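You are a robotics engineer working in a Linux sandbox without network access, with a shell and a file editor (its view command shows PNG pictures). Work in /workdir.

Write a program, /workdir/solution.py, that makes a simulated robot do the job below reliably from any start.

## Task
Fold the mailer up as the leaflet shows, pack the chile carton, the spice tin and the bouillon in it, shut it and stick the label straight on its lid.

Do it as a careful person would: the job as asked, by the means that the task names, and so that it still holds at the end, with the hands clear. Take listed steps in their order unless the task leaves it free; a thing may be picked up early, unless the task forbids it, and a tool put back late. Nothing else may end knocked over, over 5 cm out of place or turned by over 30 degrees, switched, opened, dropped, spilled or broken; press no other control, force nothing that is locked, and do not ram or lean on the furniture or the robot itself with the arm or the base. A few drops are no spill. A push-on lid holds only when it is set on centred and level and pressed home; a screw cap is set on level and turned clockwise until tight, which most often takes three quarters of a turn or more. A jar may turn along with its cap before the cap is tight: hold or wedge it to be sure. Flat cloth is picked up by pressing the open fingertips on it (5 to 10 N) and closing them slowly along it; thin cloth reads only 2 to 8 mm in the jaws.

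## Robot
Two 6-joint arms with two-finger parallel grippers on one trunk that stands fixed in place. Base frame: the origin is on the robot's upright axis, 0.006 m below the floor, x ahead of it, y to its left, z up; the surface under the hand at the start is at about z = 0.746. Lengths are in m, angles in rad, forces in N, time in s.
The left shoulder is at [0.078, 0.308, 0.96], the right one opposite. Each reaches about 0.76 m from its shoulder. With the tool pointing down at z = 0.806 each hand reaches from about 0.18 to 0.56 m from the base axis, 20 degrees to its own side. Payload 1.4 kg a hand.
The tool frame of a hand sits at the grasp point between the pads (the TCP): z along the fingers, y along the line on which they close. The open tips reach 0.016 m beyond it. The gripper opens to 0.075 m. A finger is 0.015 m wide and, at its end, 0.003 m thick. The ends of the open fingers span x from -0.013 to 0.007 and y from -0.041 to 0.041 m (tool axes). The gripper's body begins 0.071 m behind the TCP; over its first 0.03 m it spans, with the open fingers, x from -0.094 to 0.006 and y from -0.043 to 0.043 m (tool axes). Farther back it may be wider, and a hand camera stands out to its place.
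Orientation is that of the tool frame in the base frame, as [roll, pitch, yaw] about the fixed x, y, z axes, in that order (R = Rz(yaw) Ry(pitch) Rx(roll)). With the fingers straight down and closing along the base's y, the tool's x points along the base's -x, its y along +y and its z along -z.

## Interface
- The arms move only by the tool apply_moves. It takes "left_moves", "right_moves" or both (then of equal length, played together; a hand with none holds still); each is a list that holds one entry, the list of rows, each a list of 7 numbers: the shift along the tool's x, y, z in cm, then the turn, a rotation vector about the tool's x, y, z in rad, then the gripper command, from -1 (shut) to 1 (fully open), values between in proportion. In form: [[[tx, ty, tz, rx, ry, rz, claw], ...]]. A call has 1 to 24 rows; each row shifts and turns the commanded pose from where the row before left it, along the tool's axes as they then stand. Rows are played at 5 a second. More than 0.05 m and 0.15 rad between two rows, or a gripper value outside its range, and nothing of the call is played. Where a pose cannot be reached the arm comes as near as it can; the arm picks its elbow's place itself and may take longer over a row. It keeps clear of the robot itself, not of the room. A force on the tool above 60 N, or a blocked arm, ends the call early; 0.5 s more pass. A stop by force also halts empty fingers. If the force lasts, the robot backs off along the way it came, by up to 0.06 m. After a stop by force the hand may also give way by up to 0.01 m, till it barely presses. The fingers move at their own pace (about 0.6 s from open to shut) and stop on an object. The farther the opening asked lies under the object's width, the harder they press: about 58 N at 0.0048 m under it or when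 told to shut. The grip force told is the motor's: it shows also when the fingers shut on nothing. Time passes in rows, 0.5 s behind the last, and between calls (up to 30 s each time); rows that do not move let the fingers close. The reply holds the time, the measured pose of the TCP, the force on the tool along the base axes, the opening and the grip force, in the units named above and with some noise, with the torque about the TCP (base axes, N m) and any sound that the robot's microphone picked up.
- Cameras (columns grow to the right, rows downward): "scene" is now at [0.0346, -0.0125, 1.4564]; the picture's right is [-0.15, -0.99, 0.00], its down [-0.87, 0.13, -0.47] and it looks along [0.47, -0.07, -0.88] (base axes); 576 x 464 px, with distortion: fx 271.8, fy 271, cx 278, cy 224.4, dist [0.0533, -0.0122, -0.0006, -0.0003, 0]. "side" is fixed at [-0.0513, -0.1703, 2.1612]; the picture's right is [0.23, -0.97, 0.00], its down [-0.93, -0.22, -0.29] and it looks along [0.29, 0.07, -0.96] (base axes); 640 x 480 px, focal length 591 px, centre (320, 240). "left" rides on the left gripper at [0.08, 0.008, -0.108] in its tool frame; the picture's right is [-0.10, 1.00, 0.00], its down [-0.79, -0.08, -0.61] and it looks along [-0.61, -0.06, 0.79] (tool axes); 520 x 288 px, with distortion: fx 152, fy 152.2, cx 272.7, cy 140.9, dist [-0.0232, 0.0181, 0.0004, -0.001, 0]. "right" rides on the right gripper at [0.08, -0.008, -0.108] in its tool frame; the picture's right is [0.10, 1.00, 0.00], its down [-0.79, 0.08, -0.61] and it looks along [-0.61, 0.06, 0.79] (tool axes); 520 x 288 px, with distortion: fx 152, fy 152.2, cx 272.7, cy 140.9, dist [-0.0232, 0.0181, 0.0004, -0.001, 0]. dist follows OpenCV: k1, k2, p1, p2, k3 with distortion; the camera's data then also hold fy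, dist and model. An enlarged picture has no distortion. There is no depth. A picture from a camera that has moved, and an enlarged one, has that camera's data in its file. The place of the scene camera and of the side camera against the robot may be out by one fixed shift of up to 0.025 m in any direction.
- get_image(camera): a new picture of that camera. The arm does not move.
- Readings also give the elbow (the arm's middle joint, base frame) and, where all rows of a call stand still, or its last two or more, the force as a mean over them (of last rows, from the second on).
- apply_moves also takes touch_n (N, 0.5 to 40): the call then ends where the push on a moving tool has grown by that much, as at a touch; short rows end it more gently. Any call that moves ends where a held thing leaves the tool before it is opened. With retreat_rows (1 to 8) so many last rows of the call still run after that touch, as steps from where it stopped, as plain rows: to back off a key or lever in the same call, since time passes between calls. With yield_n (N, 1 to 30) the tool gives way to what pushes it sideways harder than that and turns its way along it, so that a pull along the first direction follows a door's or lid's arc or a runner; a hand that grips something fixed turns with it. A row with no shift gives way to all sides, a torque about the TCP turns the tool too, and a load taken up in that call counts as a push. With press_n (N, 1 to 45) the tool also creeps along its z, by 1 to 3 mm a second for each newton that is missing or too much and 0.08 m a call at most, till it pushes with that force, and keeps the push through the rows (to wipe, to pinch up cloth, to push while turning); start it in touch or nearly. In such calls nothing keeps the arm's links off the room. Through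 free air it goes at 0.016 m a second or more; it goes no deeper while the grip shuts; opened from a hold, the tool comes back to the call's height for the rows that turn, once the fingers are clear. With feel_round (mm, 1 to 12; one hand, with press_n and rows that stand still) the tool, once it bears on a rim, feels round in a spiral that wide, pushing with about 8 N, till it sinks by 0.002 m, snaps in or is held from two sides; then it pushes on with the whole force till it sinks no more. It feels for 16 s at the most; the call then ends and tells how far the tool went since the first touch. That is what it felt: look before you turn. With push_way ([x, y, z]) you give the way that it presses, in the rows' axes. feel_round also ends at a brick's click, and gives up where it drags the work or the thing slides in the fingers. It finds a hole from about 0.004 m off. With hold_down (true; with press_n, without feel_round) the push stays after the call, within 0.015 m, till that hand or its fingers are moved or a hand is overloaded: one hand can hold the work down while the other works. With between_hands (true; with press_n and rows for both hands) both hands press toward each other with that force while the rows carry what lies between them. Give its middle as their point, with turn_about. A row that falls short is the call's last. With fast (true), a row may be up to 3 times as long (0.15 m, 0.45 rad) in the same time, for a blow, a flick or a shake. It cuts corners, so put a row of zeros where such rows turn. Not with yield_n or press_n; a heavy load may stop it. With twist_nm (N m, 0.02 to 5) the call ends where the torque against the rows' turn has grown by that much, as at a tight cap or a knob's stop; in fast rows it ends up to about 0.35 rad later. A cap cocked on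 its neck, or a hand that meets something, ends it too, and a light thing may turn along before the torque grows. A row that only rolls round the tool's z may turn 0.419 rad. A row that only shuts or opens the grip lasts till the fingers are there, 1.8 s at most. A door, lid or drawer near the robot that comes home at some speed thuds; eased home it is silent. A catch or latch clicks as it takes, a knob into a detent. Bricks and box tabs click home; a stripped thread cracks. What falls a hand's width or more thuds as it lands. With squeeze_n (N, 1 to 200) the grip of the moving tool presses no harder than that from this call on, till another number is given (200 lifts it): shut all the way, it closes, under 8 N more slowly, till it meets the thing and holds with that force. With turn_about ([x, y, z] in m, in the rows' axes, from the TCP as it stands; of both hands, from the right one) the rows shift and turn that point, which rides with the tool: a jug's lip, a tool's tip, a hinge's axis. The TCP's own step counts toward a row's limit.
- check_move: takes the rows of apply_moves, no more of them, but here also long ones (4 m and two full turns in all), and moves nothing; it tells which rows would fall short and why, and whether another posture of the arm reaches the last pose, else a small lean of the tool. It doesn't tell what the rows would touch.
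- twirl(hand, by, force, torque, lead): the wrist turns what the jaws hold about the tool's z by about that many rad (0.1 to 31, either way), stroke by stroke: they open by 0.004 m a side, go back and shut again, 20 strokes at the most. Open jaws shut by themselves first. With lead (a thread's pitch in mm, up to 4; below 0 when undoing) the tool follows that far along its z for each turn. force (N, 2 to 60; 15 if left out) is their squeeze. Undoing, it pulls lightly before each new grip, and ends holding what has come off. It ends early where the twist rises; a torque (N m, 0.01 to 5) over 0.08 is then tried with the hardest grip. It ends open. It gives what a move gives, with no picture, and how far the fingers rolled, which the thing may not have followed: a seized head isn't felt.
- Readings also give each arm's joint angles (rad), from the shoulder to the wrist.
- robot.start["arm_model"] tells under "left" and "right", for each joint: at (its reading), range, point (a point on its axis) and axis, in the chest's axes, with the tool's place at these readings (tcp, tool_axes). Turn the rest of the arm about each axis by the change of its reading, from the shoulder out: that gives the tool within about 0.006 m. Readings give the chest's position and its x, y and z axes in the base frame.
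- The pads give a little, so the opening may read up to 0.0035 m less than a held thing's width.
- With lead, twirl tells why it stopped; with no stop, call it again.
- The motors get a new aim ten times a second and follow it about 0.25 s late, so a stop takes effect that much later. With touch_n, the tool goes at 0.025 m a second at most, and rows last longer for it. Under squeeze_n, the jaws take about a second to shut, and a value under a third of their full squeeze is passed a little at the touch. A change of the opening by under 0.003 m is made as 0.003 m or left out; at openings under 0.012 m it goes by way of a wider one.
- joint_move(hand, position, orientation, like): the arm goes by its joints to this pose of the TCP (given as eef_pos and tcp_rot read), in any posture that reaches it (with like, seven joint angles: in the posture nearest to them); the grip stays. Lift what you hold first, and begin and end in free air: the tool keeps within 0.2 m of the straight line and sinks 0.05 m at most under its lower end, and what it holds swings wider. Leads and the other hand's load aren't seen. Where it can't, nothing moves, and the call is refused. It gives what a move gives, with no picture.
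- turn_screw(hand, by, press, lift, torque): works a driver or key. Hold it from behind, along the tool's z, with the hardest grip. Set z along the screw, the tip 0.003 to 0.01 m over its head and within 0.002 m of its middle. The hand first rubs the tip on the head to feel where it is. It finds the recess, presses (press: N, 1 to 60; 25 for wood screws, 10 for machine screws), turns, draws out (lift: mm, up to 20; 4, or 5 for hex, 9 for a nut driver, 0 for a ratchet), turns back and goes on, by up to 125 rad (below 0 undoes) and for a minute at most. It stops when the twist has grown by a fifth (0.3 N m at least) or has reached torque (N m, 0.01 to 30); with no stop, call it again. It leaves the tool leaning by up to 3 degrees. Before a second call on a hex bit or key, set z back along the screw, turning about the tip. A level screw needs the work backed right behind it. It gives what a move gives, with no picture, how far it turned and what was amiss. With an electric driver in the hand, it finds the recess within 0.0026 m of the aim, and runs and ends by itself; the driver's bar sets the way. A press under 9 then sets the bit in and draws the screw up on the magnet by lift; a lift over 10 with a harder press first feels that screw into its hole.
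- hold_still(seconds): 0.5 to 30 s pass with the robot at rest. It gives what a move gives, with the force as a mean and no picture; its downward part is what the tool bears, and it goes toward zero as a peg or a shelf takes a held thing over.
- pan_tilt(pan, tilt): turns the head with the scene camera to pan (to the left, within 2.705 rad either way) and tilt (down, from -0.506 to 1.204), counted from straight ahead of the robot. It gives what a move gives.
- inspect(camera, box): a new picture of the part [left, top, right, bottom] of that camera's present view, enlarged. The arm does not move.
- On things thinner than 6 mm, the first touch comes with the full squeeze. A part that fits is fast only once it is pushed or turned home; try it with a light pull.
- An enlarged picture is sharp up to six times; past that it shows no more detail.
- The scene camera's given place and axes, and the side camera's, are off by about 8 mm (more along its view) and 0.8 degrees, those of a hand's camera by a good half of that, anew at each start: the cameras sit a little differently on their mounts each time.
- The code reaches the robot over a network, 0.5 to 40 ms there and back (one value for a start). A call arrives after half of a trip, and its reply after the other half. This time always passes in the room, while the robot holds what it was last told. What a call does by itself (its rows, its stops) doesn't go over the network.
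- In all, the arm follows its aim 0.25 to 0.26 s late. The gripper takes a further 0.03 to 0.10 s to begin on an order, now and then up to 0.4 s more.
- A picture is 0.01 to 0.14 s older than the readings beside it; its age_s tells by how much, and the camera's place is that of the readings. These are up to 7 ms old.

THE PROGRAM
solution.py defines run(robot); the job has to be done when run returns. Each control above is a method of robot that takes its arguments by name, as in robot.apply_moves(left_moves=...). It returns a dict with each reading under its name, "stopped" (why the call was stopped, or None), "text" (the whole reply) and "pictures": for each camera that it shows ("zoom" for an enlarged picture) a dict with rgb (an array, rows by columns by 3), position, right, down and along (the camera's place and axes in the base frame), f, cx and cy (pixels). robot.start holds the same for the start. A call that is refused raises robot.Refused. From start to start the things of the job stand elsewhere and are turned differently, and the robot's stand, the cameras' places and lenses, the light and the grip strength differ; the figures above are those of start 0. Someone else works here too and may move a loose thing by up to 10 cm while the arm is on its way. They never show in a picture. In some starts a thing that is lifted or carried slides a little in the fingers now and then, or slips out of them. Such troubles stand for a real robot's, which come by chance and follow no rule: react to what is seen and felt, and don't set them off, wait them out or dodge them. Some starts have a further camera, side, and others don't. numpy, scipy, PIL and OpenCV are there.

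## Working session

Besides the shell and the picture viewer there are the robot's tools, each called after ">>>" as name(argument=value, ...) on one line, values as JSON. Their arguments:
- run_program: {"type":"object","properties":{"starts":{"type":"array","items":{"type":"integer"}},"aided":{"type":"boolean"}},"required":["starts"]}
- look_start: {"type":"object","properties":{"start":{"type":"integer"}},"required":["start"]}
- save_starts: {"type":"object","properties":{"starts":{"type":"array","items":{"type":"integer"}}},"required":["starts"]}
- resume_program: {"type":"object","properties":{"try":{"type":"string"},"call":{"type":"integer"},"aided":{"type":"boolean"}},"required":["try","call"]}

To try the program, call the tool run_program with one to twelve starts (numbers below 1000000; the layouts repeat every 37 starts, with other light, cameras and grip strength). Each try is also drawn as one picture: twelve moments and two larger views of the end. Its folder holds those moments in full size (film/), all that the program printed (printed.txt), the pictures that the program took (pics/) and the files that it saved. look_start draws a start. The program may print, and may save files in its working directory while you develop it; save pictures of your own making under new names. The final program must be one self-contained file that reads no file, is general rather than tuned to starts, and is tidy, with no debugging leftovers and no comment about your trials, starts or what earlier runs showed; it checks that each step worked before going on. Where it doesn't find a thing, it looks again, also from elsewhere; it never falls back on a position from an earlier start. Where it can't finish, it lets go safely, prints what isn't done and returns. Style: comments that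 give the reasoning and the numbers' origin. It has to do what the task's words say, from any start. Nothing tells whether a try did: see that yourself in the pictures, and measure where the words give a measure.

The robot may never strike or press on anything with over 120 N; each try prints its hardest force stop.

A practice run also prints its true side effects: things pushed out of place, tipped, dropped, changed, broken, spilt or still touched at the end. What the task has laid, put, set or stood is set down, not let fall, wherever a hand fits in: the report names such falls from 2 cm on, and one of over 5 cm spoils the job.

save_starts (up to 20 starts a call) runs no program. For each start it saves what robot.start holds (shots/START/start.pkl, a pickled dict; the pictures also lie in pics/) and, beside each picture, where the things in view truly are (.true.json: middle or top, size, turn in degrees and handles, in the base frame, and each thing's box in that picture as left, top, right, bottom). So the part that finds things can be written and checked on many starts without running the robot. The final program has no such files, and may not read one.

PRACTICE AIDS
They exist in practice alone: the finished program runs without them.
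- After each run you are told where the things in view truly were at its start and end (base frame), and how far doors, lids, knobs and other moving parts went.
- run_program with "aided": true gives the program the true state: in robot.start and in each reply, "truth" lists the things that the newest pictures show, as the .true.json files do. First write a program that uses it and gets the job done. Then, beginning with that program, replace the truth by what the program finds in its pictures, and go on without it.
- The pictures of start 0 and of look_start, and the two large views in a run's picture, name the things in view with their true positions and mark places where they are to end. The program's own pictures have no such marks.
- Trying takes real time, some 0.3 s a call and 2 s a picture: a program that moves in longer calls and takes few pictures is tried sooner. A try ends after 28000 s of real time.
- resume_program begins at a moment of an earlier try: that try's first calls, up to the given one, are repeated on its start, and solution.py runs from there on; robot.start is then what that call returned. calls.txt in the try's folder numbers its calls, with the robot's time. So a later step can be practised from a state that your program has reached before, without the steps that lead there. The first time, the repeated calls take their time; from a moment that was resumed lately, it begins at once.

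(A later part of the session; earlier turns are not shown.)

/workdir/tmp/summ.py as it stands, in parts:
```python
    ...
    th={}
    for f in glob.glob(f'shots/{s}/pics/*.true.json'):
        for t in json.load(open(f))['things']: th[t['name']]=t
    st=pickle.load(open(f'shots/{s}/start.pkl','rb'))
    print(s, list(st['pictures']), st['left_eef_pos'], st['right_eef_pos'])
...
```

View /workdir/tmp/side0.png

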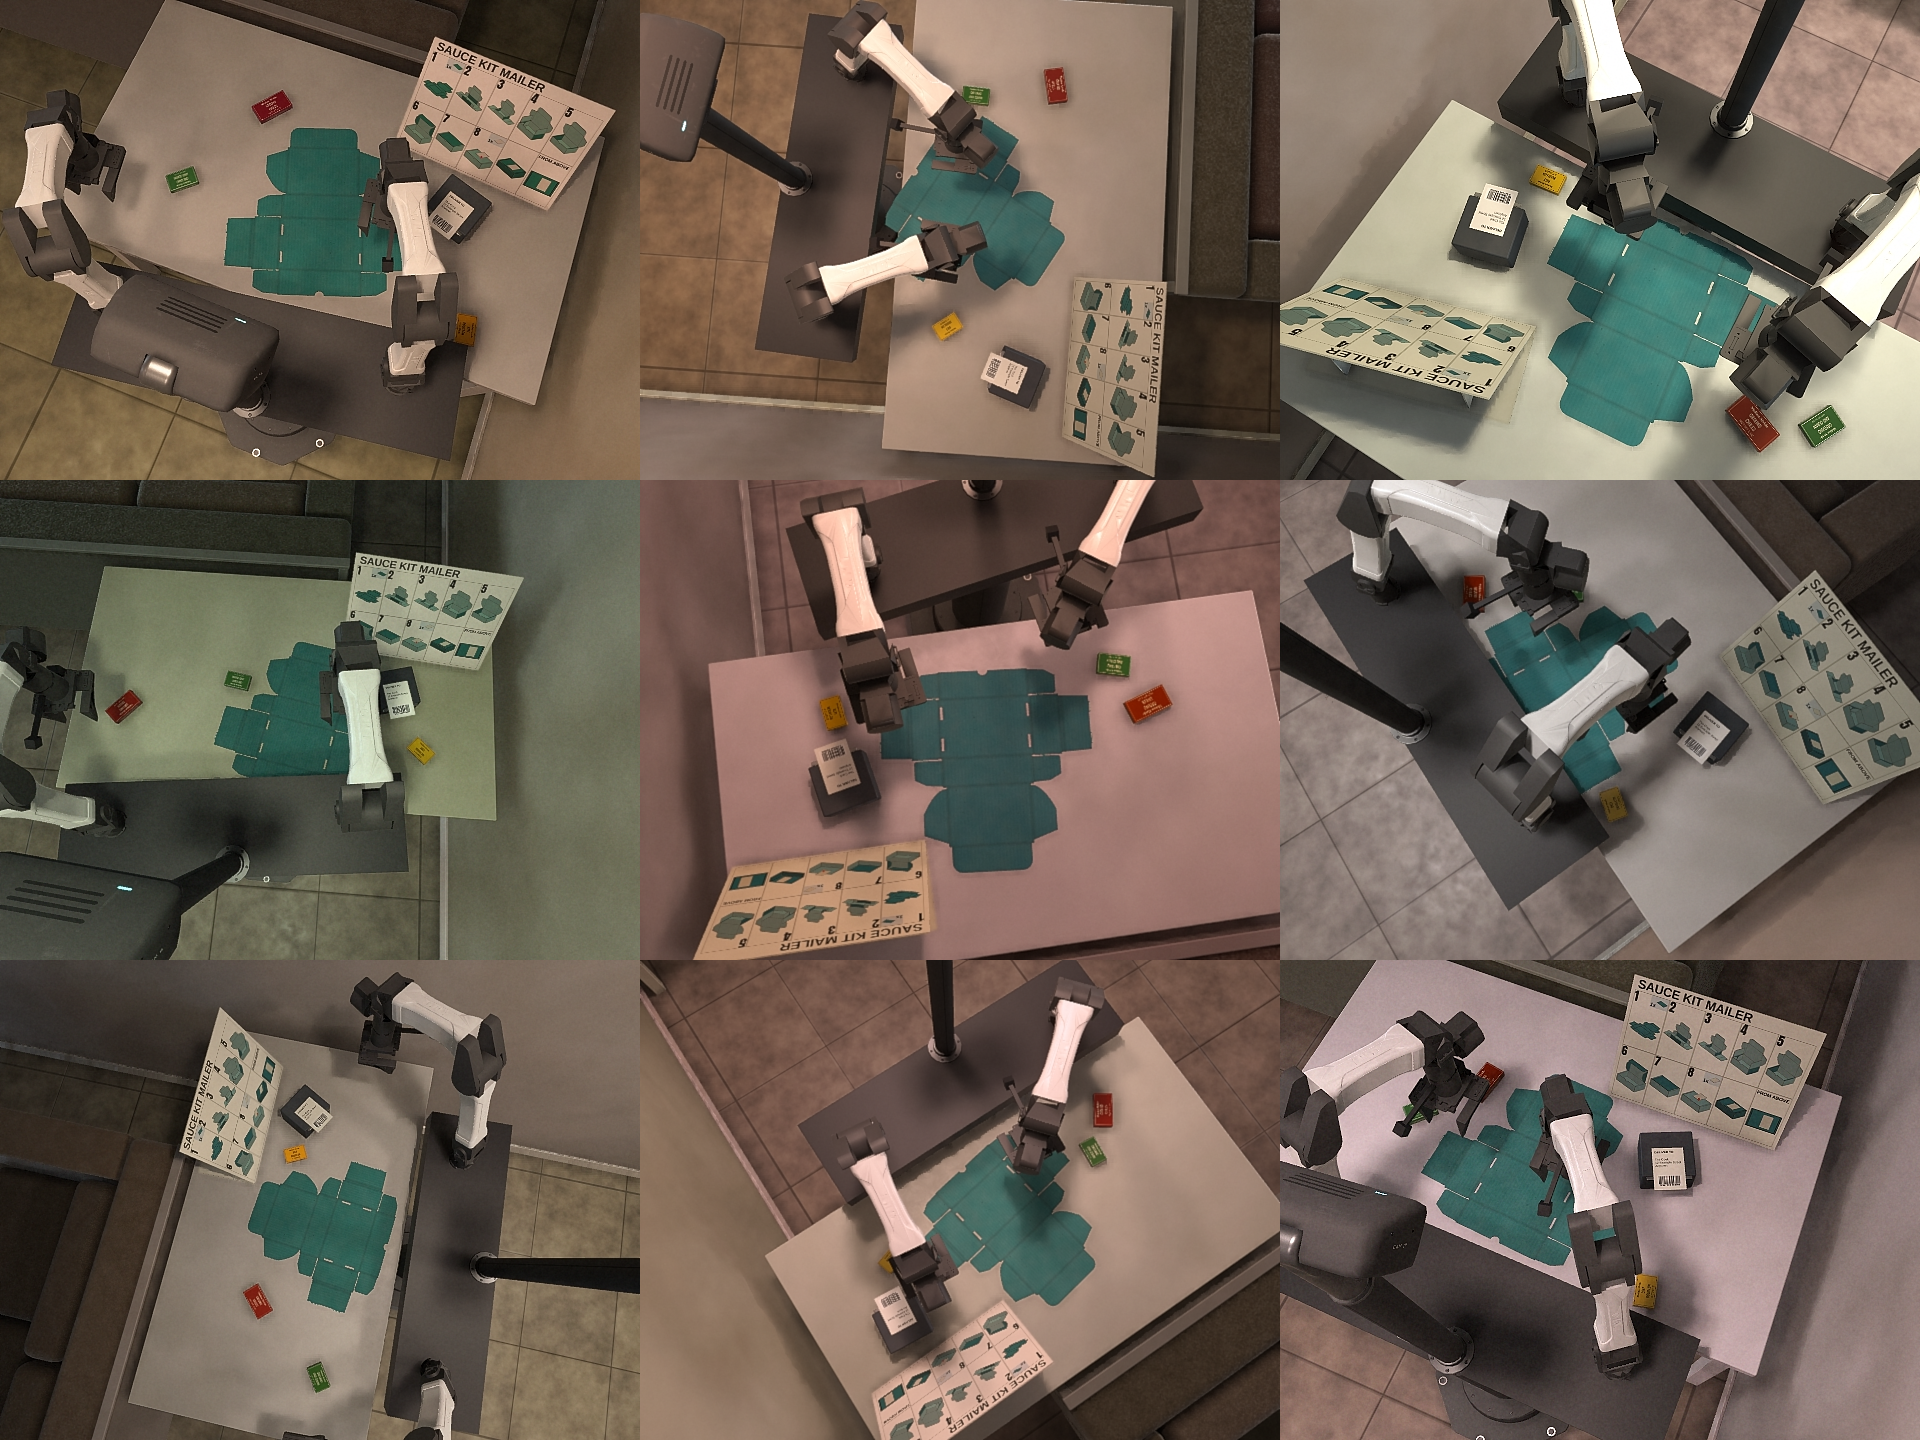

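```bash
cd /workdir; cat > solution.py <<'E'
import numpy as np, pickle
from PIL import Image
def proj(p,X):
    d=np.array(X)-p['position']; z=d@p['along']
    return np.array([p['cx']+p['f']*(d@p['right'])/z, p['cy']+p['f']*(d@p['down'])/z])
def run(robot):
    print([a for a in dir(robot) if not a.startswith('_')])
    r=robot.joint_move(hand='right',position=[0.15,-0.62,1.0],orientation=[3.141,0,1.85])
    print(r['text'])
    r=robot.joint_move(hand='left',position=[0.15,0.62,1.0],orientation=[3.141,0,-1.85])
    print(r['text'])
    out={}
    sc=robot.get_image(camera='scene'); print(sc['text']); sc=sc['pictures']['scene']
    sd=robot.get_image(camera='side')['pictures']['side']
    def z(cam,box,name):
        r=robot.inspect(camera=cam,box=[int(b) for b in box]); p=r['pictures']['zoom']
        print(name,{a:(b if a!='rgb' else b.shape) for a,b in p.items()})
        Image.fromarray(p['rgb']).save(name+'.png'); out[name]=p
    z('scene',[305,35,490,165],'leaf')
    z('scene',[310,50,400,120],'leaf1')
    z('scene',[390,50,480,120],'leaf2')
    z('scene',[305,95,395,165],'leaf3')
    z('scene',[380,95,470,165],'leaf4')
    z('scene',[190,145,390,315],'blank_sc')
    z('side',[210,115,430,305],'blank_sd')
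    z('side',[415,165,505,250],'feed_sd')
    z('scene',[345,145,420,215],'feed_sc')
    pickle.dump(out,open('z.pkl','wb'))
E
```

```text
(no output)
```

>>> run_program(starts=[0], aided=true)

```text
start 0: the program ran to its end; ended at 5 s after 13 calls; force stops 0; side effects: none; picture: runs/003_start0/film.png
truly, at the start (base frame, m): mailer middle [0.345, -0.064, 0.748], turned -79.0 degrees; chile carton middle [0.682, 0.144, 0.755], turned -46.0 degrees; mailer inside top [0.349, -0.063, 0.749], turned -79.0 degrees; spice tin middle [0.432, 0.316, 0.755], turned 124.0 degrees; bouillon middle [0.214, -0.443, 0.754], turned -178.0 degrees; label middle [0.462, -0.351, 0.821], turned -117.0 degrees; mailer right outer wall middle [0.371, -0.197, 0.748], turned to 0.0 degrees (shut 90.0, open 0.0); mailer right wall top middle [0.378, -0.231, 0.748], turned to 0.0 degrees (shut 90.0, open 0.0); mailer right front ear middle [0.275, -0.21, 0.748], turned to -0.0 degrees (shut 90.0, open 0.0); mailer right inner wall middle [0.385, -0.265, 0.748], turned to 0.0 degrees (shut 90.0, open 0.0); mailer right back ear middle [0.465, -0.173, 0.748], turned to 0.0 degrees (shut 90.0, open 0.0); mailer front wall middle [0.249, -0.083, 0.748], turned to 0.0 degrees (shut 90.0, open 0.0); label feeder middle [0.491, -0.367, 0.784], turned -117.0 degrees; mailer back wall middle [0.441, -0.045, 0.748], turned to -0.0 degrees (shut 90.0, open 0.0); mailer right lid wing middle [0.56, -0.14, 0.748], turned to 0.0 degrees (shut 90.0, open 0.0); mailer lid middle [0.536, -0.027, 0.748], turned to -0.0 degrees (shut 90.0, open 0.0)
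truly, at the end (base frame, m): mailer middle [0.345, -0.064, 0.748], turned -79.0 degrees; chile carton middle [0.682, 0.144, 0.755], turned -46.0 degrees; mailer inside top [0.349, -0.063, 0.749], turned -79.0 degrees; spice tin middle [0.432, 0.316, 0.755], turned 124.0 degrees; bouillon middle [0.214, -0.443, 0.754], turned -178.0 degrees; label middle [0.462, -0.351, 0.821], turned -117.0 degrees; label feeder middle [0.491, -0.367, 0.784], turned -117.0 degrees
truly, parts that move: mailer right outer wall turns from 90 (shut) to 0 (open) degrees: 0 at the start, 0 to 0 on the way, 0 at the end; mailer right wall top turns from 90 (shut) to 0 (open) degrees: 0 at the start, 0 to 0 on the way, 0 at the end; mailer right front ear turns from 90 (shut) to 0 (open) degrees: -0 at the start, -0 to -0 on the way, -0 at the end; mailer right inner wall turns from 90 (shut) to 0 (open) degrees: 0 at the start, 0 to 0 on the way, 0 at the end; mailer right back ear turns from 90 (shut) to 0 (open) degrees: 0 at the start, 0 to 0 on the way, 0 at the end; mailer front wall turns from 90 (shut) to 0 (open) degrees: 0 at the start, 0 to 0 on the way, 0 at the end; mailer back wall turns from 90 (shut) to 0 (open) degrees: -0 at the start, -0 to -0 on the way, -0 at the end; mailer right lid wing turns from 90 (shut) to 0 (open) degrees: 0 at the start, 0 to 0 on the way, 0 at the end
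[-0.0002, 1.0, 0.0], [0.0, 0.0, 1.0]]
head pan, tilt: [-0.154, 1.077]
stops so far: 1
taken
leaf {'position': array([ 0.0346, -0.0124,  1.4564]), 'right': array([-0.1521, -0.9884,  0.    ]), 'down': array([-0.8699,  0.1339, -0.4748]), 'along': array([ 0.4693, -0.0722, -0.8801]), 'f': 870.6, 'cx': -84.7, 'cy': 620.1, 'age_s': 0.033, 'rgb': (461, 576, 3)}
leaf1 {'position': array([ 0.0346, -0.0124,  1.4564]), 'right': array([-0.1522, -0.9884,  0.    ]), 'down': array([-0.8698,  0.1339, -0.4748]), 'along': array([ 0.4693, -0.0723, -0.8801]), 'f': 1766.7, 'cx': -204.2, 'cy': 1121.7, 'age_s': 0.037, 'rgb': (461, 576, 3)}
leaf2 {'position': array([ 0.0346, -0.0124,  1.4564]), 'right': array([-0.1522, -0.9883,  0.    ]), 'down': array([-0.8698,  0.134 , -0.4748]), 'along': array([ 0.4693, -0.0723, -0.8801]), 'f': 1799.9, 'cx': -723.4, 'cy': 1130.5, 'age_s': 0.04, 'rgb': (461, 576, 3)}
leaf3 {'position': array([ 0.0346, -0.0124,  1.4564]), 'right': array([-0.1523, -0.9883,  0.    ]), 'down': array([-0.8698,  0.134 , -0.4748]), 'along': array([ 0.4693, -0.0723, -0.8801]), 'f': 1760.2, 'cx': -173.2, 'cy': 836.0, 'age_s': 0.034, 'rgb': (461, 576, 3)}
leaf4 {'position': array([ 0.0346, -0.0124,  1.4564]), 'right': array([-0.1523, -0.9883,  0.    ]), 'down': array([-0.8698,  0.134 , -0.4748]), 'along': array([ 0.4693, -0.0723, -0.8801]), 'f': 1793.2, 'cx': -661.3, 'cy': 842.1, 'age_s': 0.048, 'rgb': (461, 576, 3)}
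blank_sc {'position': array([ 0.0346, -0.0124,  1.4564]), 'right': array([-0.1523, -0.9883,  0.    ]), 'down': array([-0.8698,  0.134 , -0.4748]), 'along': array([ 0.4693, -0.0723, -0.8801]), 'f': 738.4, 'cx': 255.8, 'cy': 215.1, 'age_s': 0.051, 'rgb': (461, 576, 3)}
blank_sd {'position': array([-0.0513, -0.1703,  2.1612]), 'right': array([ 0.2294, -0.9733,  0.    ]), 'down': array([-0.9305, -0.2193, -0.2935]), 'along': array([ 0.2857,  0.0673, -0.956 ]), 'f': 1493.0, 'cx': 320.0, 'cy': 315.8, 'age_s': 0.099, 'rgb': (480, 640, 3)}
feed_sd {'position': array([-0.0513, -0.1703,  2.1612]), 'right': array([ 0.2294, -0.9733,  0.    ]), 'down': array([-0.9305, -0.2193, -0.2935]), 'along': array([ 0.2857,  0.0673, -0.956 ]), 'f': 3337.3, 'cx': -470.6, 'cy': 423.5, 'age_s': 0.099, 'rgb': (480, 640, 3)}
feed_sc {'position': array([ 0.0346, -0.0124,  1.4564]), 'right': array([-0.1523, -0.9883,  0.    ]), 'down': array([-0.8698,  0.134 , -0.4748]), 'along': array([ 0.4693, -0.0723, -0.8801]), 'f': 1794.1, 'cx': -394.4, 'cy': 521.7, 'age_s': 0.032, 'rgb': (461, 576, 3)}
```

```bash
cd /workdir; ls -R runs/003_start0; cat runs/003_start0/calls.txt; head -60 runs/003_start0/printed.txt | cut -c1-300; cat > tmp/mont.py <<'E'
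import sys
from PIL import Image
out=sys.argv[1]; cols=int(sys.argv[2]); fs=sys.argv[3:]
ims=[Image.open(f).convert('RGB') for f in fs]
w=max(i.width for i in ims); h=max(i.height for i in ims)
rows=(len(ims)+cols-1)//cols
W=Image.new('RGB',(w*cols,h*rows))
for k,i in enumerate(ims): W.paste(i,(w*(k%cols),h*(k//cols)))
W.save(out)
E
d=runs/003_start0; python3 tmp/mont.py tmp/a.png 2 $(find $d -name 'leaf[1-4].png' | sort);  python3 tmp/mont.py tmp/b.png 2 $(find $d -name 'blank*.png' -o -name 'feed*.png'| sort)
```

```text
runs/003_start0:
blank_sc.png
blank_sd.png
calls.txt
feed_sc.png
feed_sd.png
film
film.png
leaf.png
leaf1.png
leaf2.png
leaf3.png
leaf4.png
pics
printed.txt
solution.py
z.pkl

runs/003_start0/film:
00_0s.png
01_0s.png
02_0s.png
03_3s.png
04_3s.png
05_3s.png
06_3s.png
07_3s.png
08_3s.png
09_5s.png
10_5s.png
11_5s.png

runs/003_start0/pics:
000_left.json
000_left.png
000_right.json
000_right.png
000_scene.json
000_scene.png
000_side.json
000_side.png
003_scene.json
003_scene.png
004_side.json
004_side.png
005_zoom.json
005_zoom.png
006_zoom.json
006_zoom.png
007_zoom.json
007_zoom.png
008_zoom.json
008_zoom.png
009_zoom.json
009_zoom.png
010_zoom.json
010_zoom.png
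011_zoom.json
011_zoom.png
012_zoom.json
012_zoom.png
013_zoom.json
013_zoom.png
1 1.8 s joint_move
2 3.1 s joint_move
3 3.1 s get_image
4 3.1 s get_image
5 3.1 s inspect
6 3.3 s inspect
7 3.5 s inspect
8 3.6 s inspect
9 3.8 s inspect
10 4.0 s inspect
11 4.2 s inspect
12 4.4 s inspect
13 4.6 s inspect
['Refused', 'start']
time: 1.8
left_eef_pos: [0.2876, 0.4214, 0.9585]
left_tcp_rot: [3.141, -0.014, -3.131]
left_force: [-0.9, -0.1, 0.6]
left_torque: [-0.01, 0.0, 0.01]
left_grip_width: 0.075
left_grip_force: 0.0
left_joint angles: [-0.419, 0.112, 0.0, 1.796, 1.246, 1.576, -0.408]
left_elbow: [0.1051, 0.32, 1.2219]
right_eef_pos: [0.2184, -0.589, 0.9985]
right_tcp_rot: [-3.128, 0.03, 2.018]
right_force: [-0.4, -1.5, -0.1]
right_torque: [0.03, 0.04, 0.05]
right_grip_width: 0.075
right_grip_force: 0.1
right_joint angles: [-1.068, 0.375, 0.0, 1.299, 1.44, 1.587, 0.056]
right_elbow: [0.1158, -0.403, 1.2059]
the right forearm leant on something, up to 55 N
chest position: [-0.0002, -0.0001, 0.96]
chest axes: [[1.0, -0.0003, 0.0], [0.0003, 1.0, 0.0], [0.0, 0.0, 1.0]]
head pan, tilt: [-0.154, 1.077]
stops so far: 1
stopped (right hand): the arm was blocked; the commanded pose is now the measured one
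time: 3.1
left_eef_pos: [0.1465, 0.6234, 1.0007]
left_tcp_rot: [3.134, 0.025, -1.873]
left_force: [-2.1, -3.5, -1.8]
left_torque: [0.02, 0.0, -0.06]
left_grip_width: 0.075
left_grip_force: 0.0
left_joint angles: [-1.302, 0.403, 0.0, 1.251, 1.463, 1.576, -0.033]
left_elbow: [0.0929, 0.4189, 1.203]
right_eef_pos: [0.2223, -0.5922, 0.9978]
right_tcp_rot: [-3.127, 0.049, 2.014]
right_force: [0.3, -0.7, 1.4]
right_torque: [0.01, 0.0, 0.04]
right_grip_width: 0.075
right_grip_force: 0.0
right_joint angles: [-1.065, 0.375, 0.0, 1.299, 1.421, 1.587, 0.063]
right_elbow: [0.1172, -0.4019, 1.206]
chest position: [-0.0002, -0.0001, 0.96]
chest axes: [[1.0, 0.0002, 0.0], [-0.0002, 1.0, 0.0], [0.0, 0.0, 1.0]]
head pan, tilt: [-0.154, 1.077]
stops so far: 1
taken
leaf {'position': array([ 0.0346, -0.0124,  1.4564]), 'right': array([-0.1521, -0.9884,  0.    ]), 'down': array([-0.8699,  0.1339, -0.4748]), 'along': array([ 0.4693, -0.0722, -0.8801]), 'f': 870.6, 'cx': -84.7, 'cy': 620.1, 'age_s': 0.033, 'rgb': (461, 576, 3)}
leaf1 {'position': array([ 0.0346, -0.0124,  1.4564]), 'right': array([-0.1522, -0.9884,  0.    ]), 'down': array([-0.8698,  0.1339, -0.4748]), 'along': array([ 0.4693, -0.0723, -0.8801]), 'f': 1766.7, 'cx': -204.2, 'cy': 1121.7, 'age_s': 0.037, 'rgb': (461, 576, 3)}
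leaf2 {'position': array([ 0.0346, -0.0124,  1.4564]), 'right': array([-0.1522, -0.9883,  0.    ]), 'down': array([-0.8698,  0.134 , -0.4748]), 'along': array([ 0.4693, -0.0723, -0.8801]), 'f': 1799.9, 'cx': -723.4, 'cy': 1130.5, 'age_s': 0.04, 'rgb': (461, 576, 3)}
leaf3 {'position': array([ 0.0346, -0.0124,  1.4564]), 'right': array([-0.1523, -0.9883,  0.    ]), 'down': array([-0.8698,  0.134 , -0.4748]), 'along': array([ 0.4693, -0.0723, -0.8801]), 'f': 1760.2, 'cx': -173.2, 'cy': 836.0, 'age_s': 0.034, 'rgb': (461, 576, 3)}
leaf4 {'position': array([ 0.0346, -0.0124,  1.4564]), 'right': array([-0.1523, -0.9883,  0.    ]), 'down': array([-0.8698,  0.134 , -0.4748]), 'along': array([ 0.4693, -0.0723, -0.8801]), 'f': 1793.2, 'cx': -661.3, 'cy': 842.1, 'age_s': 0.048, 'rgb': (461, 576, 3)}
blank_sc {'position': array([ 0.0346, -0.0124,  1.4564]), 'right': array([-0.1523, -0.9883,  0.    ]), 'down': array([-0.8698,  0.134 , -0.4748]), 'along': array([ 0.4693, -0.0723, -0.8801]), 'f': 738.4, 'cx': 255.8, 'cy': 215.1, 'age_s': 0.051, 'rgb': (461, 576, 3)}
blank_sd {'position': array([-0.0513, -0.1703,  2.1612]), 'right': array([ 0.2294, -0.9733,  0.    ]), 'down': array([-0.9305, -0.2193, -0.2935]), 'along': array([ 0.2857,  0.0673, -0.956 ]), 'f': 1493.0, 'cx': 320.0, 'cy': 315.8, 'age_s': 0.099, 'rgb': (480, 640, 3)}
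feed_sd {'position': array([-0.0513, -0.1703,  2.1612]), 'right': array([ 0.2294, -0.9733,  0.    ]), 'down': array([-0.9305, -0.2193, -0.2935]), 'along': array([ 0.2857,  0.0673, -0.956 ]), 'f': 3337.3, 'cx': -470.6, 'cy': 423.5, 'age_s': 0.099, 'rgb': (480, 640, 3)}
feed_sc {'position': array([ 0.0346, -0.0124,  1.4564]), 'right': array([-0.1523, -0.9883,  0.    ]), 'down': array([-0.8698,  0.134 , -0.4748]), 'along': array([ 0.4693, -0.0723, -0.8801]), 'f': 1794.1, 'cx': -394.4, 'cy': 521.7, 'age_s': 0.032, 'rgb': (461, 576, 3)}
```

View /workdir/tmp/a.png

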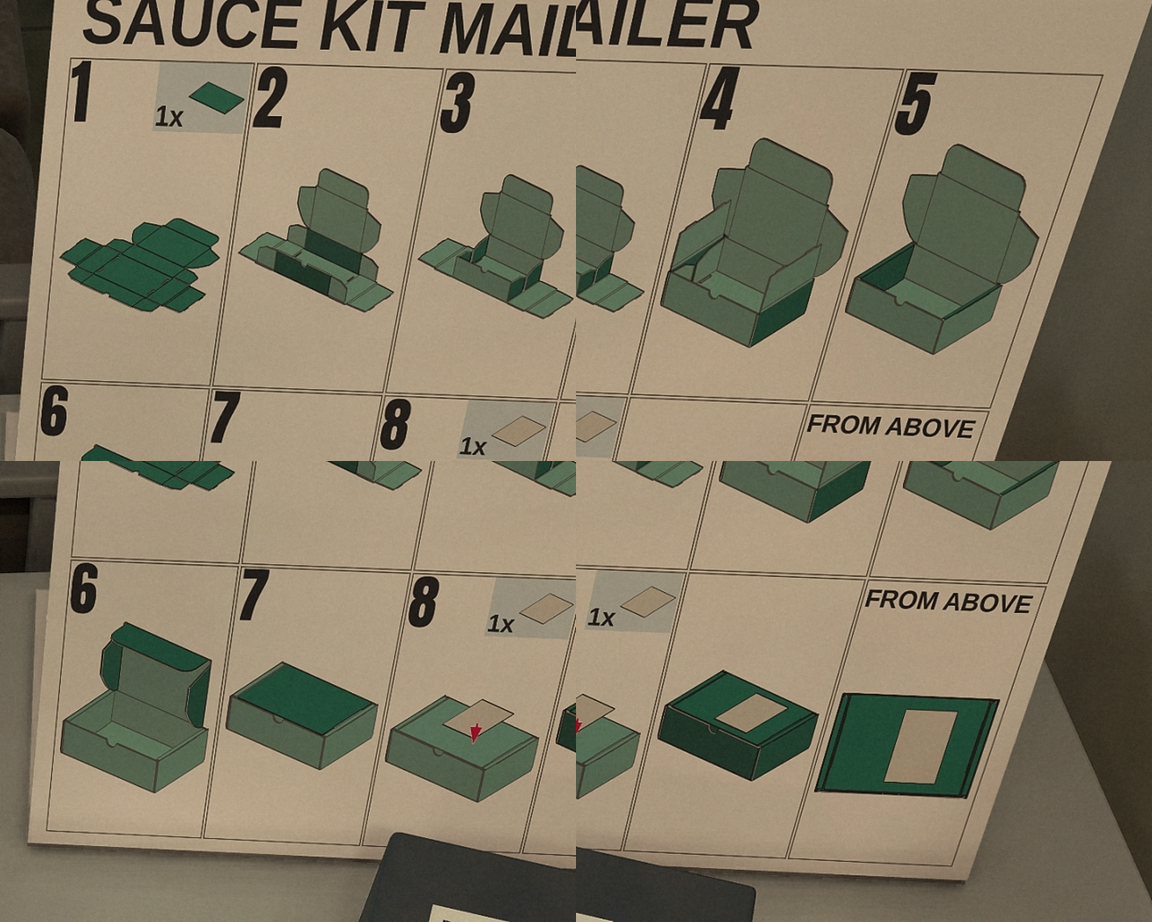

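View /workdir/tmp/b.png

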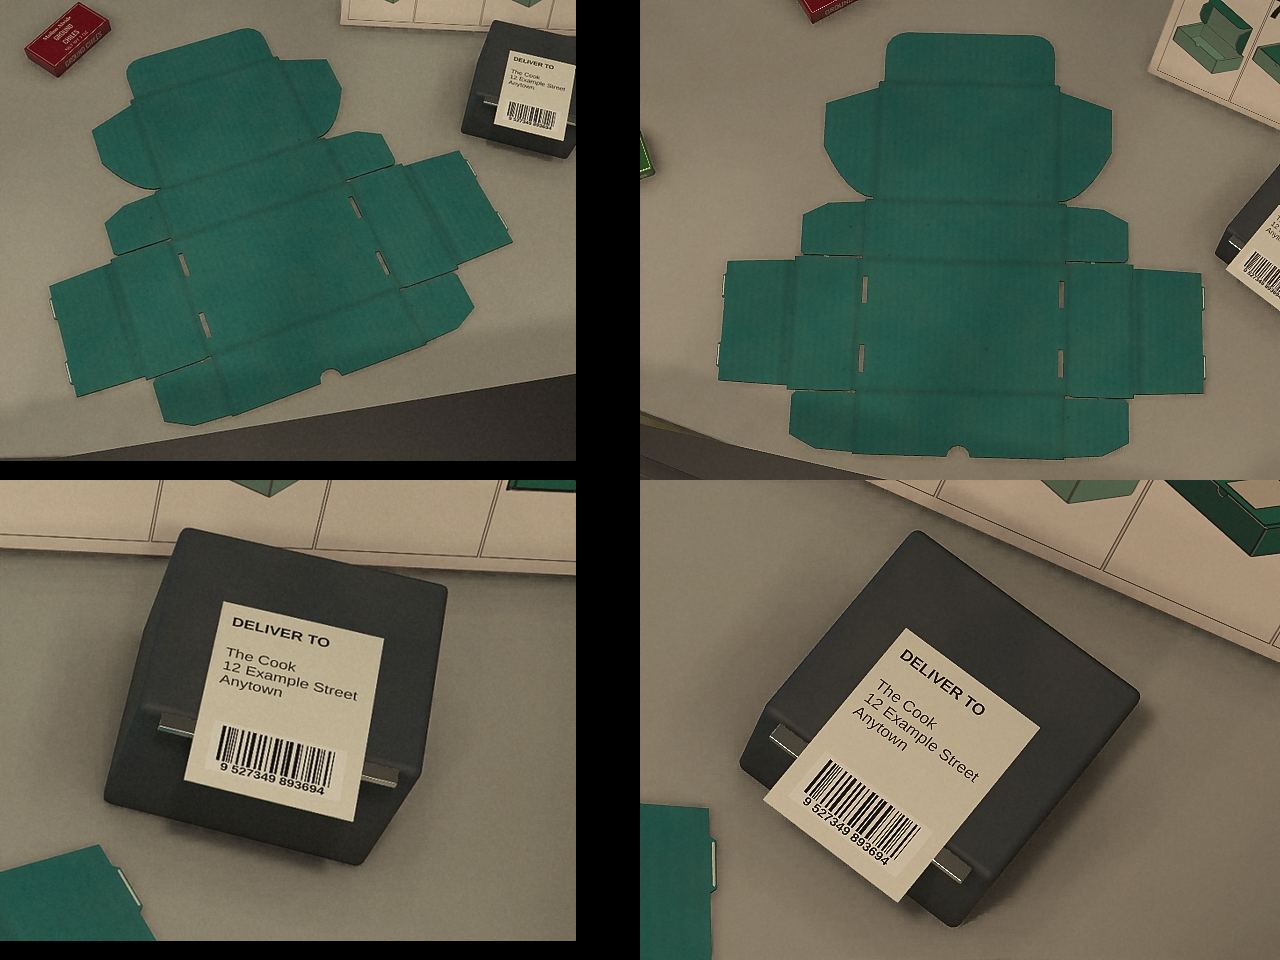

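```bash
cd /workdir; cat > tmp/top.py <<'E'
import pickle,numpy as np,cv2,json,glob
from PIL import Image
def proj(p,X):
    d=X-p['position']; z=d@p['along']; x=(d@p['right'])/z; y=(d@p['down'])/z
    if 'dist' in p:
        k1,k2,p1,p2,k3=p['dist']; r2=x*x+y*y; k=1+k1*r2+k2*r2*r2
        x,y=x*k+2*p1*x*y+p2*(r2+2*x*x), y*k+p1*(r2+2*y*y)+2*p2*x*y
    return np.stack([p['cx']+p['f']*x,p['cy']+p.get('fy',p['f'])*y],-1)
ims=[];names=set()
for s in range(37):
    st=pickle.load(open(f'shots/{s}/start.pkl','rb'))
    th={}
    for f in glob.glob(f'shots/{s}/pics/*.true.json'):
        for t in json.load(open(f))['things']: th[t['name']]=t; names.add(t['name'])
    z=th['mailer']['centre'][2]
    xs=np.arange(1.0,0.0,-0.005); ys=np.arange(0.85,-0.85,-0.005)
    X=np.stack([*np.meshgrid(xs,ys,indexing='ij'),np.full((len(xs),len(ys)),z)],-1)
    p=st['pictures']['scene']
    uv=proj(p,X).astype(np.float32)
    im=cv2.remap(p['rgb'],uv[...,0],uv[...,1],cv2.INTER_LINEAR)
    cv2.putText(im,str(s),(5,20),0,0.7,(255,255,0),2)
    for y in (-.6,-0.3,0,0.3,.6):
        for x in (0.06,0.35): cv2.circle(im,(int((0.85-y)/0.005),int((1-x)/0.005)),2,(255,0,255),-1)
    ims.append(im)
print(names)
h,w=ims[0].shape[:2]
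W=np.zeros((h*8,w*5,3),np.uint8)
for k,i in enumerate(ims): W[h*(k//5):h*(k//5+1),w*(k%5):w*(k%5+1)]=i
Image.fromarray(W).save('tmp/a.png')
E
python3 tmp/top.py
```

```text
{'mailer right front ear', 'label feeder', 'mailer left front ear', 'mailer right back ear', 'mailer right wall top', 'mailer lid', 'mailer left inner wall', 'mailer left lid wing', 'mailer right inner wall', 'spice tin', 'mailer left outer wall', 'chile carton', 'mailer tuck flap', 'label', 'bouillon', 'mailer right outer wall', 'mailer', 'mailer left back ear', 'mailer left wall top', 'mailer inside', 'mailer back wall', 'mailer front wall', 'mailer right lid wing'}
```

View /workdir/tmp/a.png

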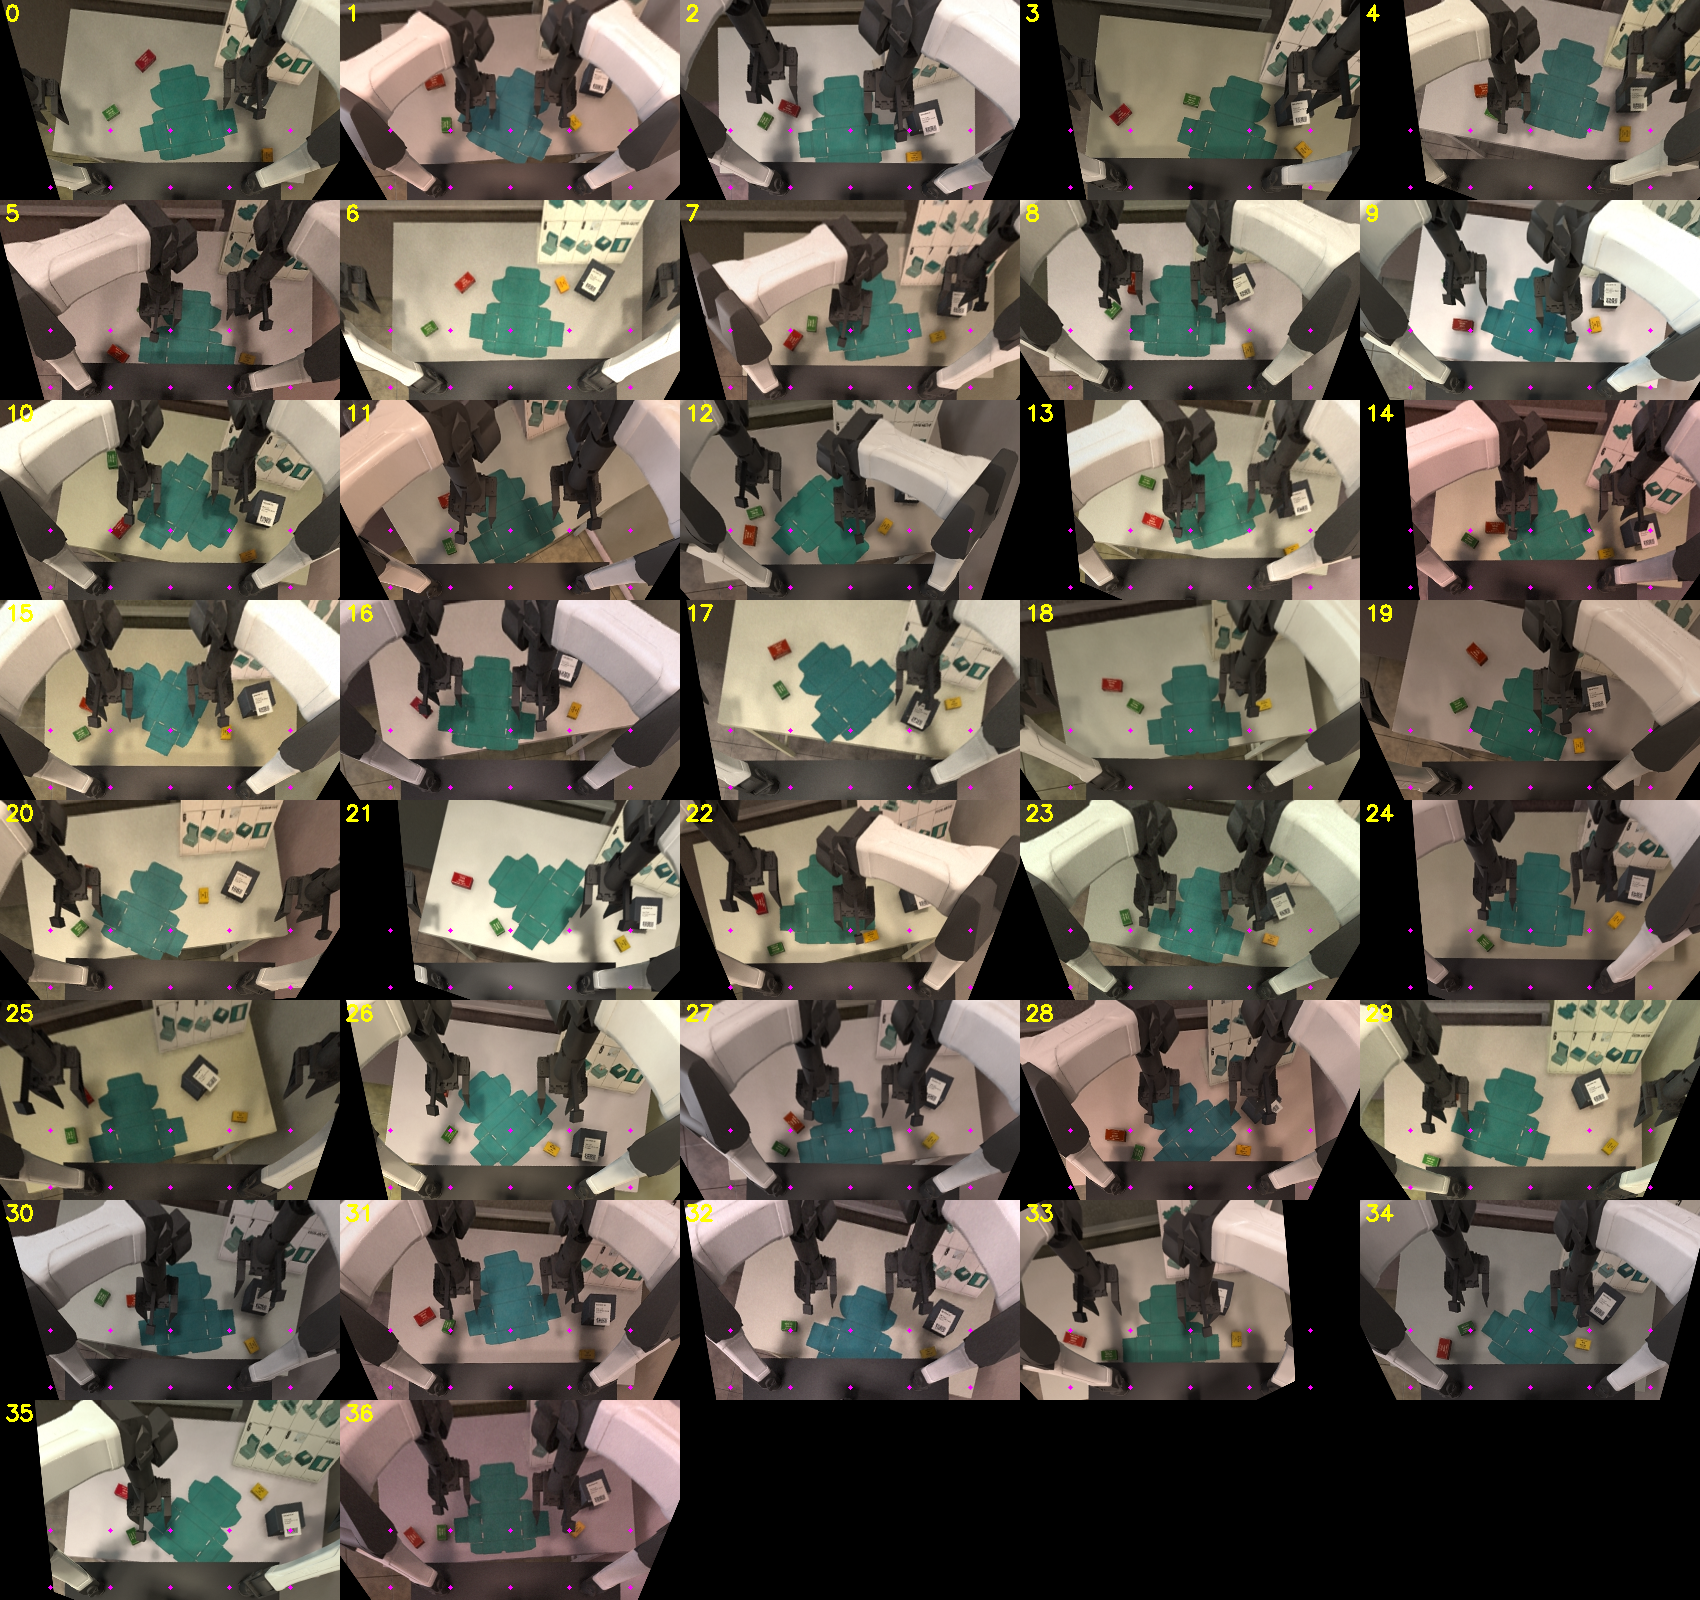

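```bash
cd /workdir; cat > tmp/geo.py <<'E'
import json,glob,numpy as np,collections
acc=collections.defaultdict(list)
for s in range(37):
    th={}
    for f in glob.glob(f'shots/{s}/pics/*.true.json'):
        T=json.load(open(f))['things']
        if s<3: print(f,len(T))
        for t in T: th[t['name']]=t
    m=th['mailer']; c=np.array(m['centre']); a=np.radians(m['yaw'])
    R=np.array([[np.cos(a),-np.sin(a),0],[np.sin(a),np.cos(a),0],[0,0,1]])
    for n,t in th.items():
        if n.startswith('mailer '):
            for k in ('centre','pivot','top'):
                if k in t: acc[n,k].append((np.array(t[k])-c)@R)
            if 'handles' in t: acc[n,'h'].append((np.array(t['handles'][0])-c)@R)
    if 'label feeder' in th:
        f=th['label feeder']; a=np.radians(f['yaw']); R=np.array([[np.cos(a),-np.sin(a),0],[np.sin(a),np.cos(a),0],[0,0,1]])
        acc['label','infeeder'].append((np.array(th['label']['centre'])-f['centre'])@R)
for k in sorted(acc): print(k,len(acc[k]),np.round(np.mean(acc[k],0)*1000,1))
E
python3 tmp/geo.py
cat > solution.py <<'E'
import numpy as np, pickle, os, sys
from PIL import Image
from scipy.spatial.transform import Rotation as Rot
def proj(p,X):
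    d=np.array(X)-p['position']; z=d@p['along']
    return np.array([p['cx']+p['f']*(d@p['right'])/z, p['cy']+p['f']*(d@p['down'])/z])
def rpy(z,y):
    z=np.array(z,float);z/=np.linalg.norm(z);y=np.array(y,float);y-=z*(y@z);y/=np.linalg.norm(y)
    return list(Rot.from_matrix(np.c_[np.cross(y,z),y,z]).as_euler('xyz'))
def run(robot):
    out={}
    def z(cam,X,w,name):
        c=proj(robot.start['pictures'][cam],X)
        r=robot.inspect(camera=cam,box=[int(b) for b in (c[0]-w,c[1]-w*.8,c[0]+w,c[1]+w*.8)]); p=r['pictures']['zoom']
        Image.fromarray(p['rgb']).save(name+'.png'); out[name]=r
        print(name,[t['name'] for t in r.get('truth',[])])
    r=robot.joint_move(hand='right',position=[0.28,-0.40,1.0],orientation=[3.141,0,2.8])
    P=np.array([0.38,0.0,0.98])
    r=robot.joint_move(hand='left',position=list(P),orientation=rpy([0.3,-1,0],[1,0,0.7]))
    print(r['text'])
    z('scene',P+[-0.02,0.07,0],75,'g1')
    z('scene',P+[-0.0,0.03,0],35,'g2')
    r=robot.apply_moves(left_moves=[[[0,0,0,0,0,0,-1]]*5]); print(r['text']); print(r.keys(), r['pictures'].keys())
    z('scene',P+[-0.0,0.03,0],35,'g3')
    r=robot.apply_moves(left_moves=[[[0,0,0,0,0,np.pi/8,-1]]*4]); print(r['left_joint angles'])
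    z('scene',P+[-0.02,0.07,0],75,'g4')
    z('scene',P+[-0.0,0.03,0],35,'g5')
    r=robot.get_image(camera='left'); Image.fromarray(r['pictures']['left']['rgb']).save('g6.png')
    pickle.dump(out,open('z.pkl','wb'))
E
```

```text
shots/0/pics/000_side.true.json 16
shots/0/pics/000_scene.true.json 16
shots/0/pics/000_right.true.json 16
shots/0/pics/000_left.true.json 16
shots/1/pics/000_side.true.json 16
shots/1/pics/000_scene.true.json 16
shots/1/pics/000_right.true.json 16
shots/1/pics/000_left.true.json 16
shots/2/pics/000_side.true.json 16
shots/2/pics/000_scene.true.json 16
shots/2/pics/000_right.true.json 16
shots/2/pics/000_left.true.json 16
('label', 'infeeder') 9 [ -0.1 -33.2  37.6]
('mailer back wall', 'centre') 20 [ 0.1 98.4  0. ]
('mailer back wall', 'pivot') 20 [-0.1 66.5  0. ]
('mailer front wall', 'centre') 29 [  0.  -97.8   0. ]
('mailer front wall', 'pivot') 29 [ -0.  -66.5   0. ]
('mailer inside', 'top') 37 [0.1 4.  1.5]
('mailer left back ear', 'centre') 21 [-129.9   96.8    0. ]
('mailer left back ear', 'h') 21 [-154.3   92.7    0. ]
('mailer left back ear', 'pivot') 21 [-99.9  98.8   0. ]
('mailer left front ear', 'centre') 29 [-129.7  -96.8    0. ]
('mailer left front ear', 'h') 29 [-154.3  -92.8    0. ]
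('mailer left front ear', 'pivot') 29 [-99.8 -98.9   0. ]
('mailer left inner wall', 'centre') 32 [-2.041e+02  1.000e-01  0.000e+00]
('mailer left inner wall', 'h') 32 [-2.272e+02  2.000e-01  0.000e+00]
('mailer left inner wall', 'pivot') 32 [-1.731e+02  1.000e-01  0.000e+00]
('mailer left lid wing', 'centre') 8 [-115.2  196.1    0. ]
('mailer left lid wing', 'h') 8 [-137.5  210.8    0. ]
('mailer left lid wing', 'pivot') 8 [-91.6 193.    0. ]
('mailer left outer wall', 'centre') 31 [-134.9    0.     0. ]
('mailer left outer wall', 'pivot') 31 [-1.032e+02  1.000e-01  0.000e+00]
('mailer left wall top', 'centre') 31 [-1.698e+02  1.000e-01  0.000e+00]
('mailer left wall top', 'pivot') 31 [-1.662e+02  1.000e-01  0.000e+00]
('mailer lid', 'centre') 10 [  0.7 194.7   0. ]
('mailer lid', 'pivot') 10 [  0.2 129.5   0. ]
('mailer right back ear', 'centre') 17 [130.1  96.5   0. ]
('mailer right back ear', 'h') 17 [154.7  92.4   0. ]
('mailer right back ear', 'pivot') 17 [100.   98.6   0. ]
('mailer right front ear', 'centre') 33 [129.8 -96.8   0. ]
('mailer right front ear', 'h') 33 [154.5 -92.7   0. ]
('mailer right front ear', 'pivot') 33 [ 99.9 -98.7   0. ]
('mailer right inner wall', 'centre') 26 [204.2  -0.    0. ]
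('mailer right inner wall', 'h') 26 [ 2.274e+02 -1.000e-01  0.000e+00]
('mailer right inner wall', 'pivot') 26 [ 1.732e+02 -1.000e-01  0.000e+00]
('mailer right lid wing', 'centre') 8 [115.9 196.    0. ]
('mailer right lid wing', 'h') 8 [138.2 210.2   0. ]
('mailer right lid wing', 'pivot') 8 [ 92.2 192.6   0. ]
('mailer right outer wall', 'centre') 33 [135.  -0.   0.]
('mailer right outer wall', 'pivot') 33 [103.3  -0.    0. ]
('mailer right wall top', 'centre') 29 [170.   0.   0.]
('mailer right wall top', 'pivot') 29 [166.3   0.    0. ]
('mailer tuck flap', 'centre') 2 [ -0.7 287.2   0. ]
('mailer tuck flap', 'h') 2 [ -0.6 307.    0. ]
('mailer tuck flap', 'pivot') 2 [ -0.5 258.8   0. ]
```

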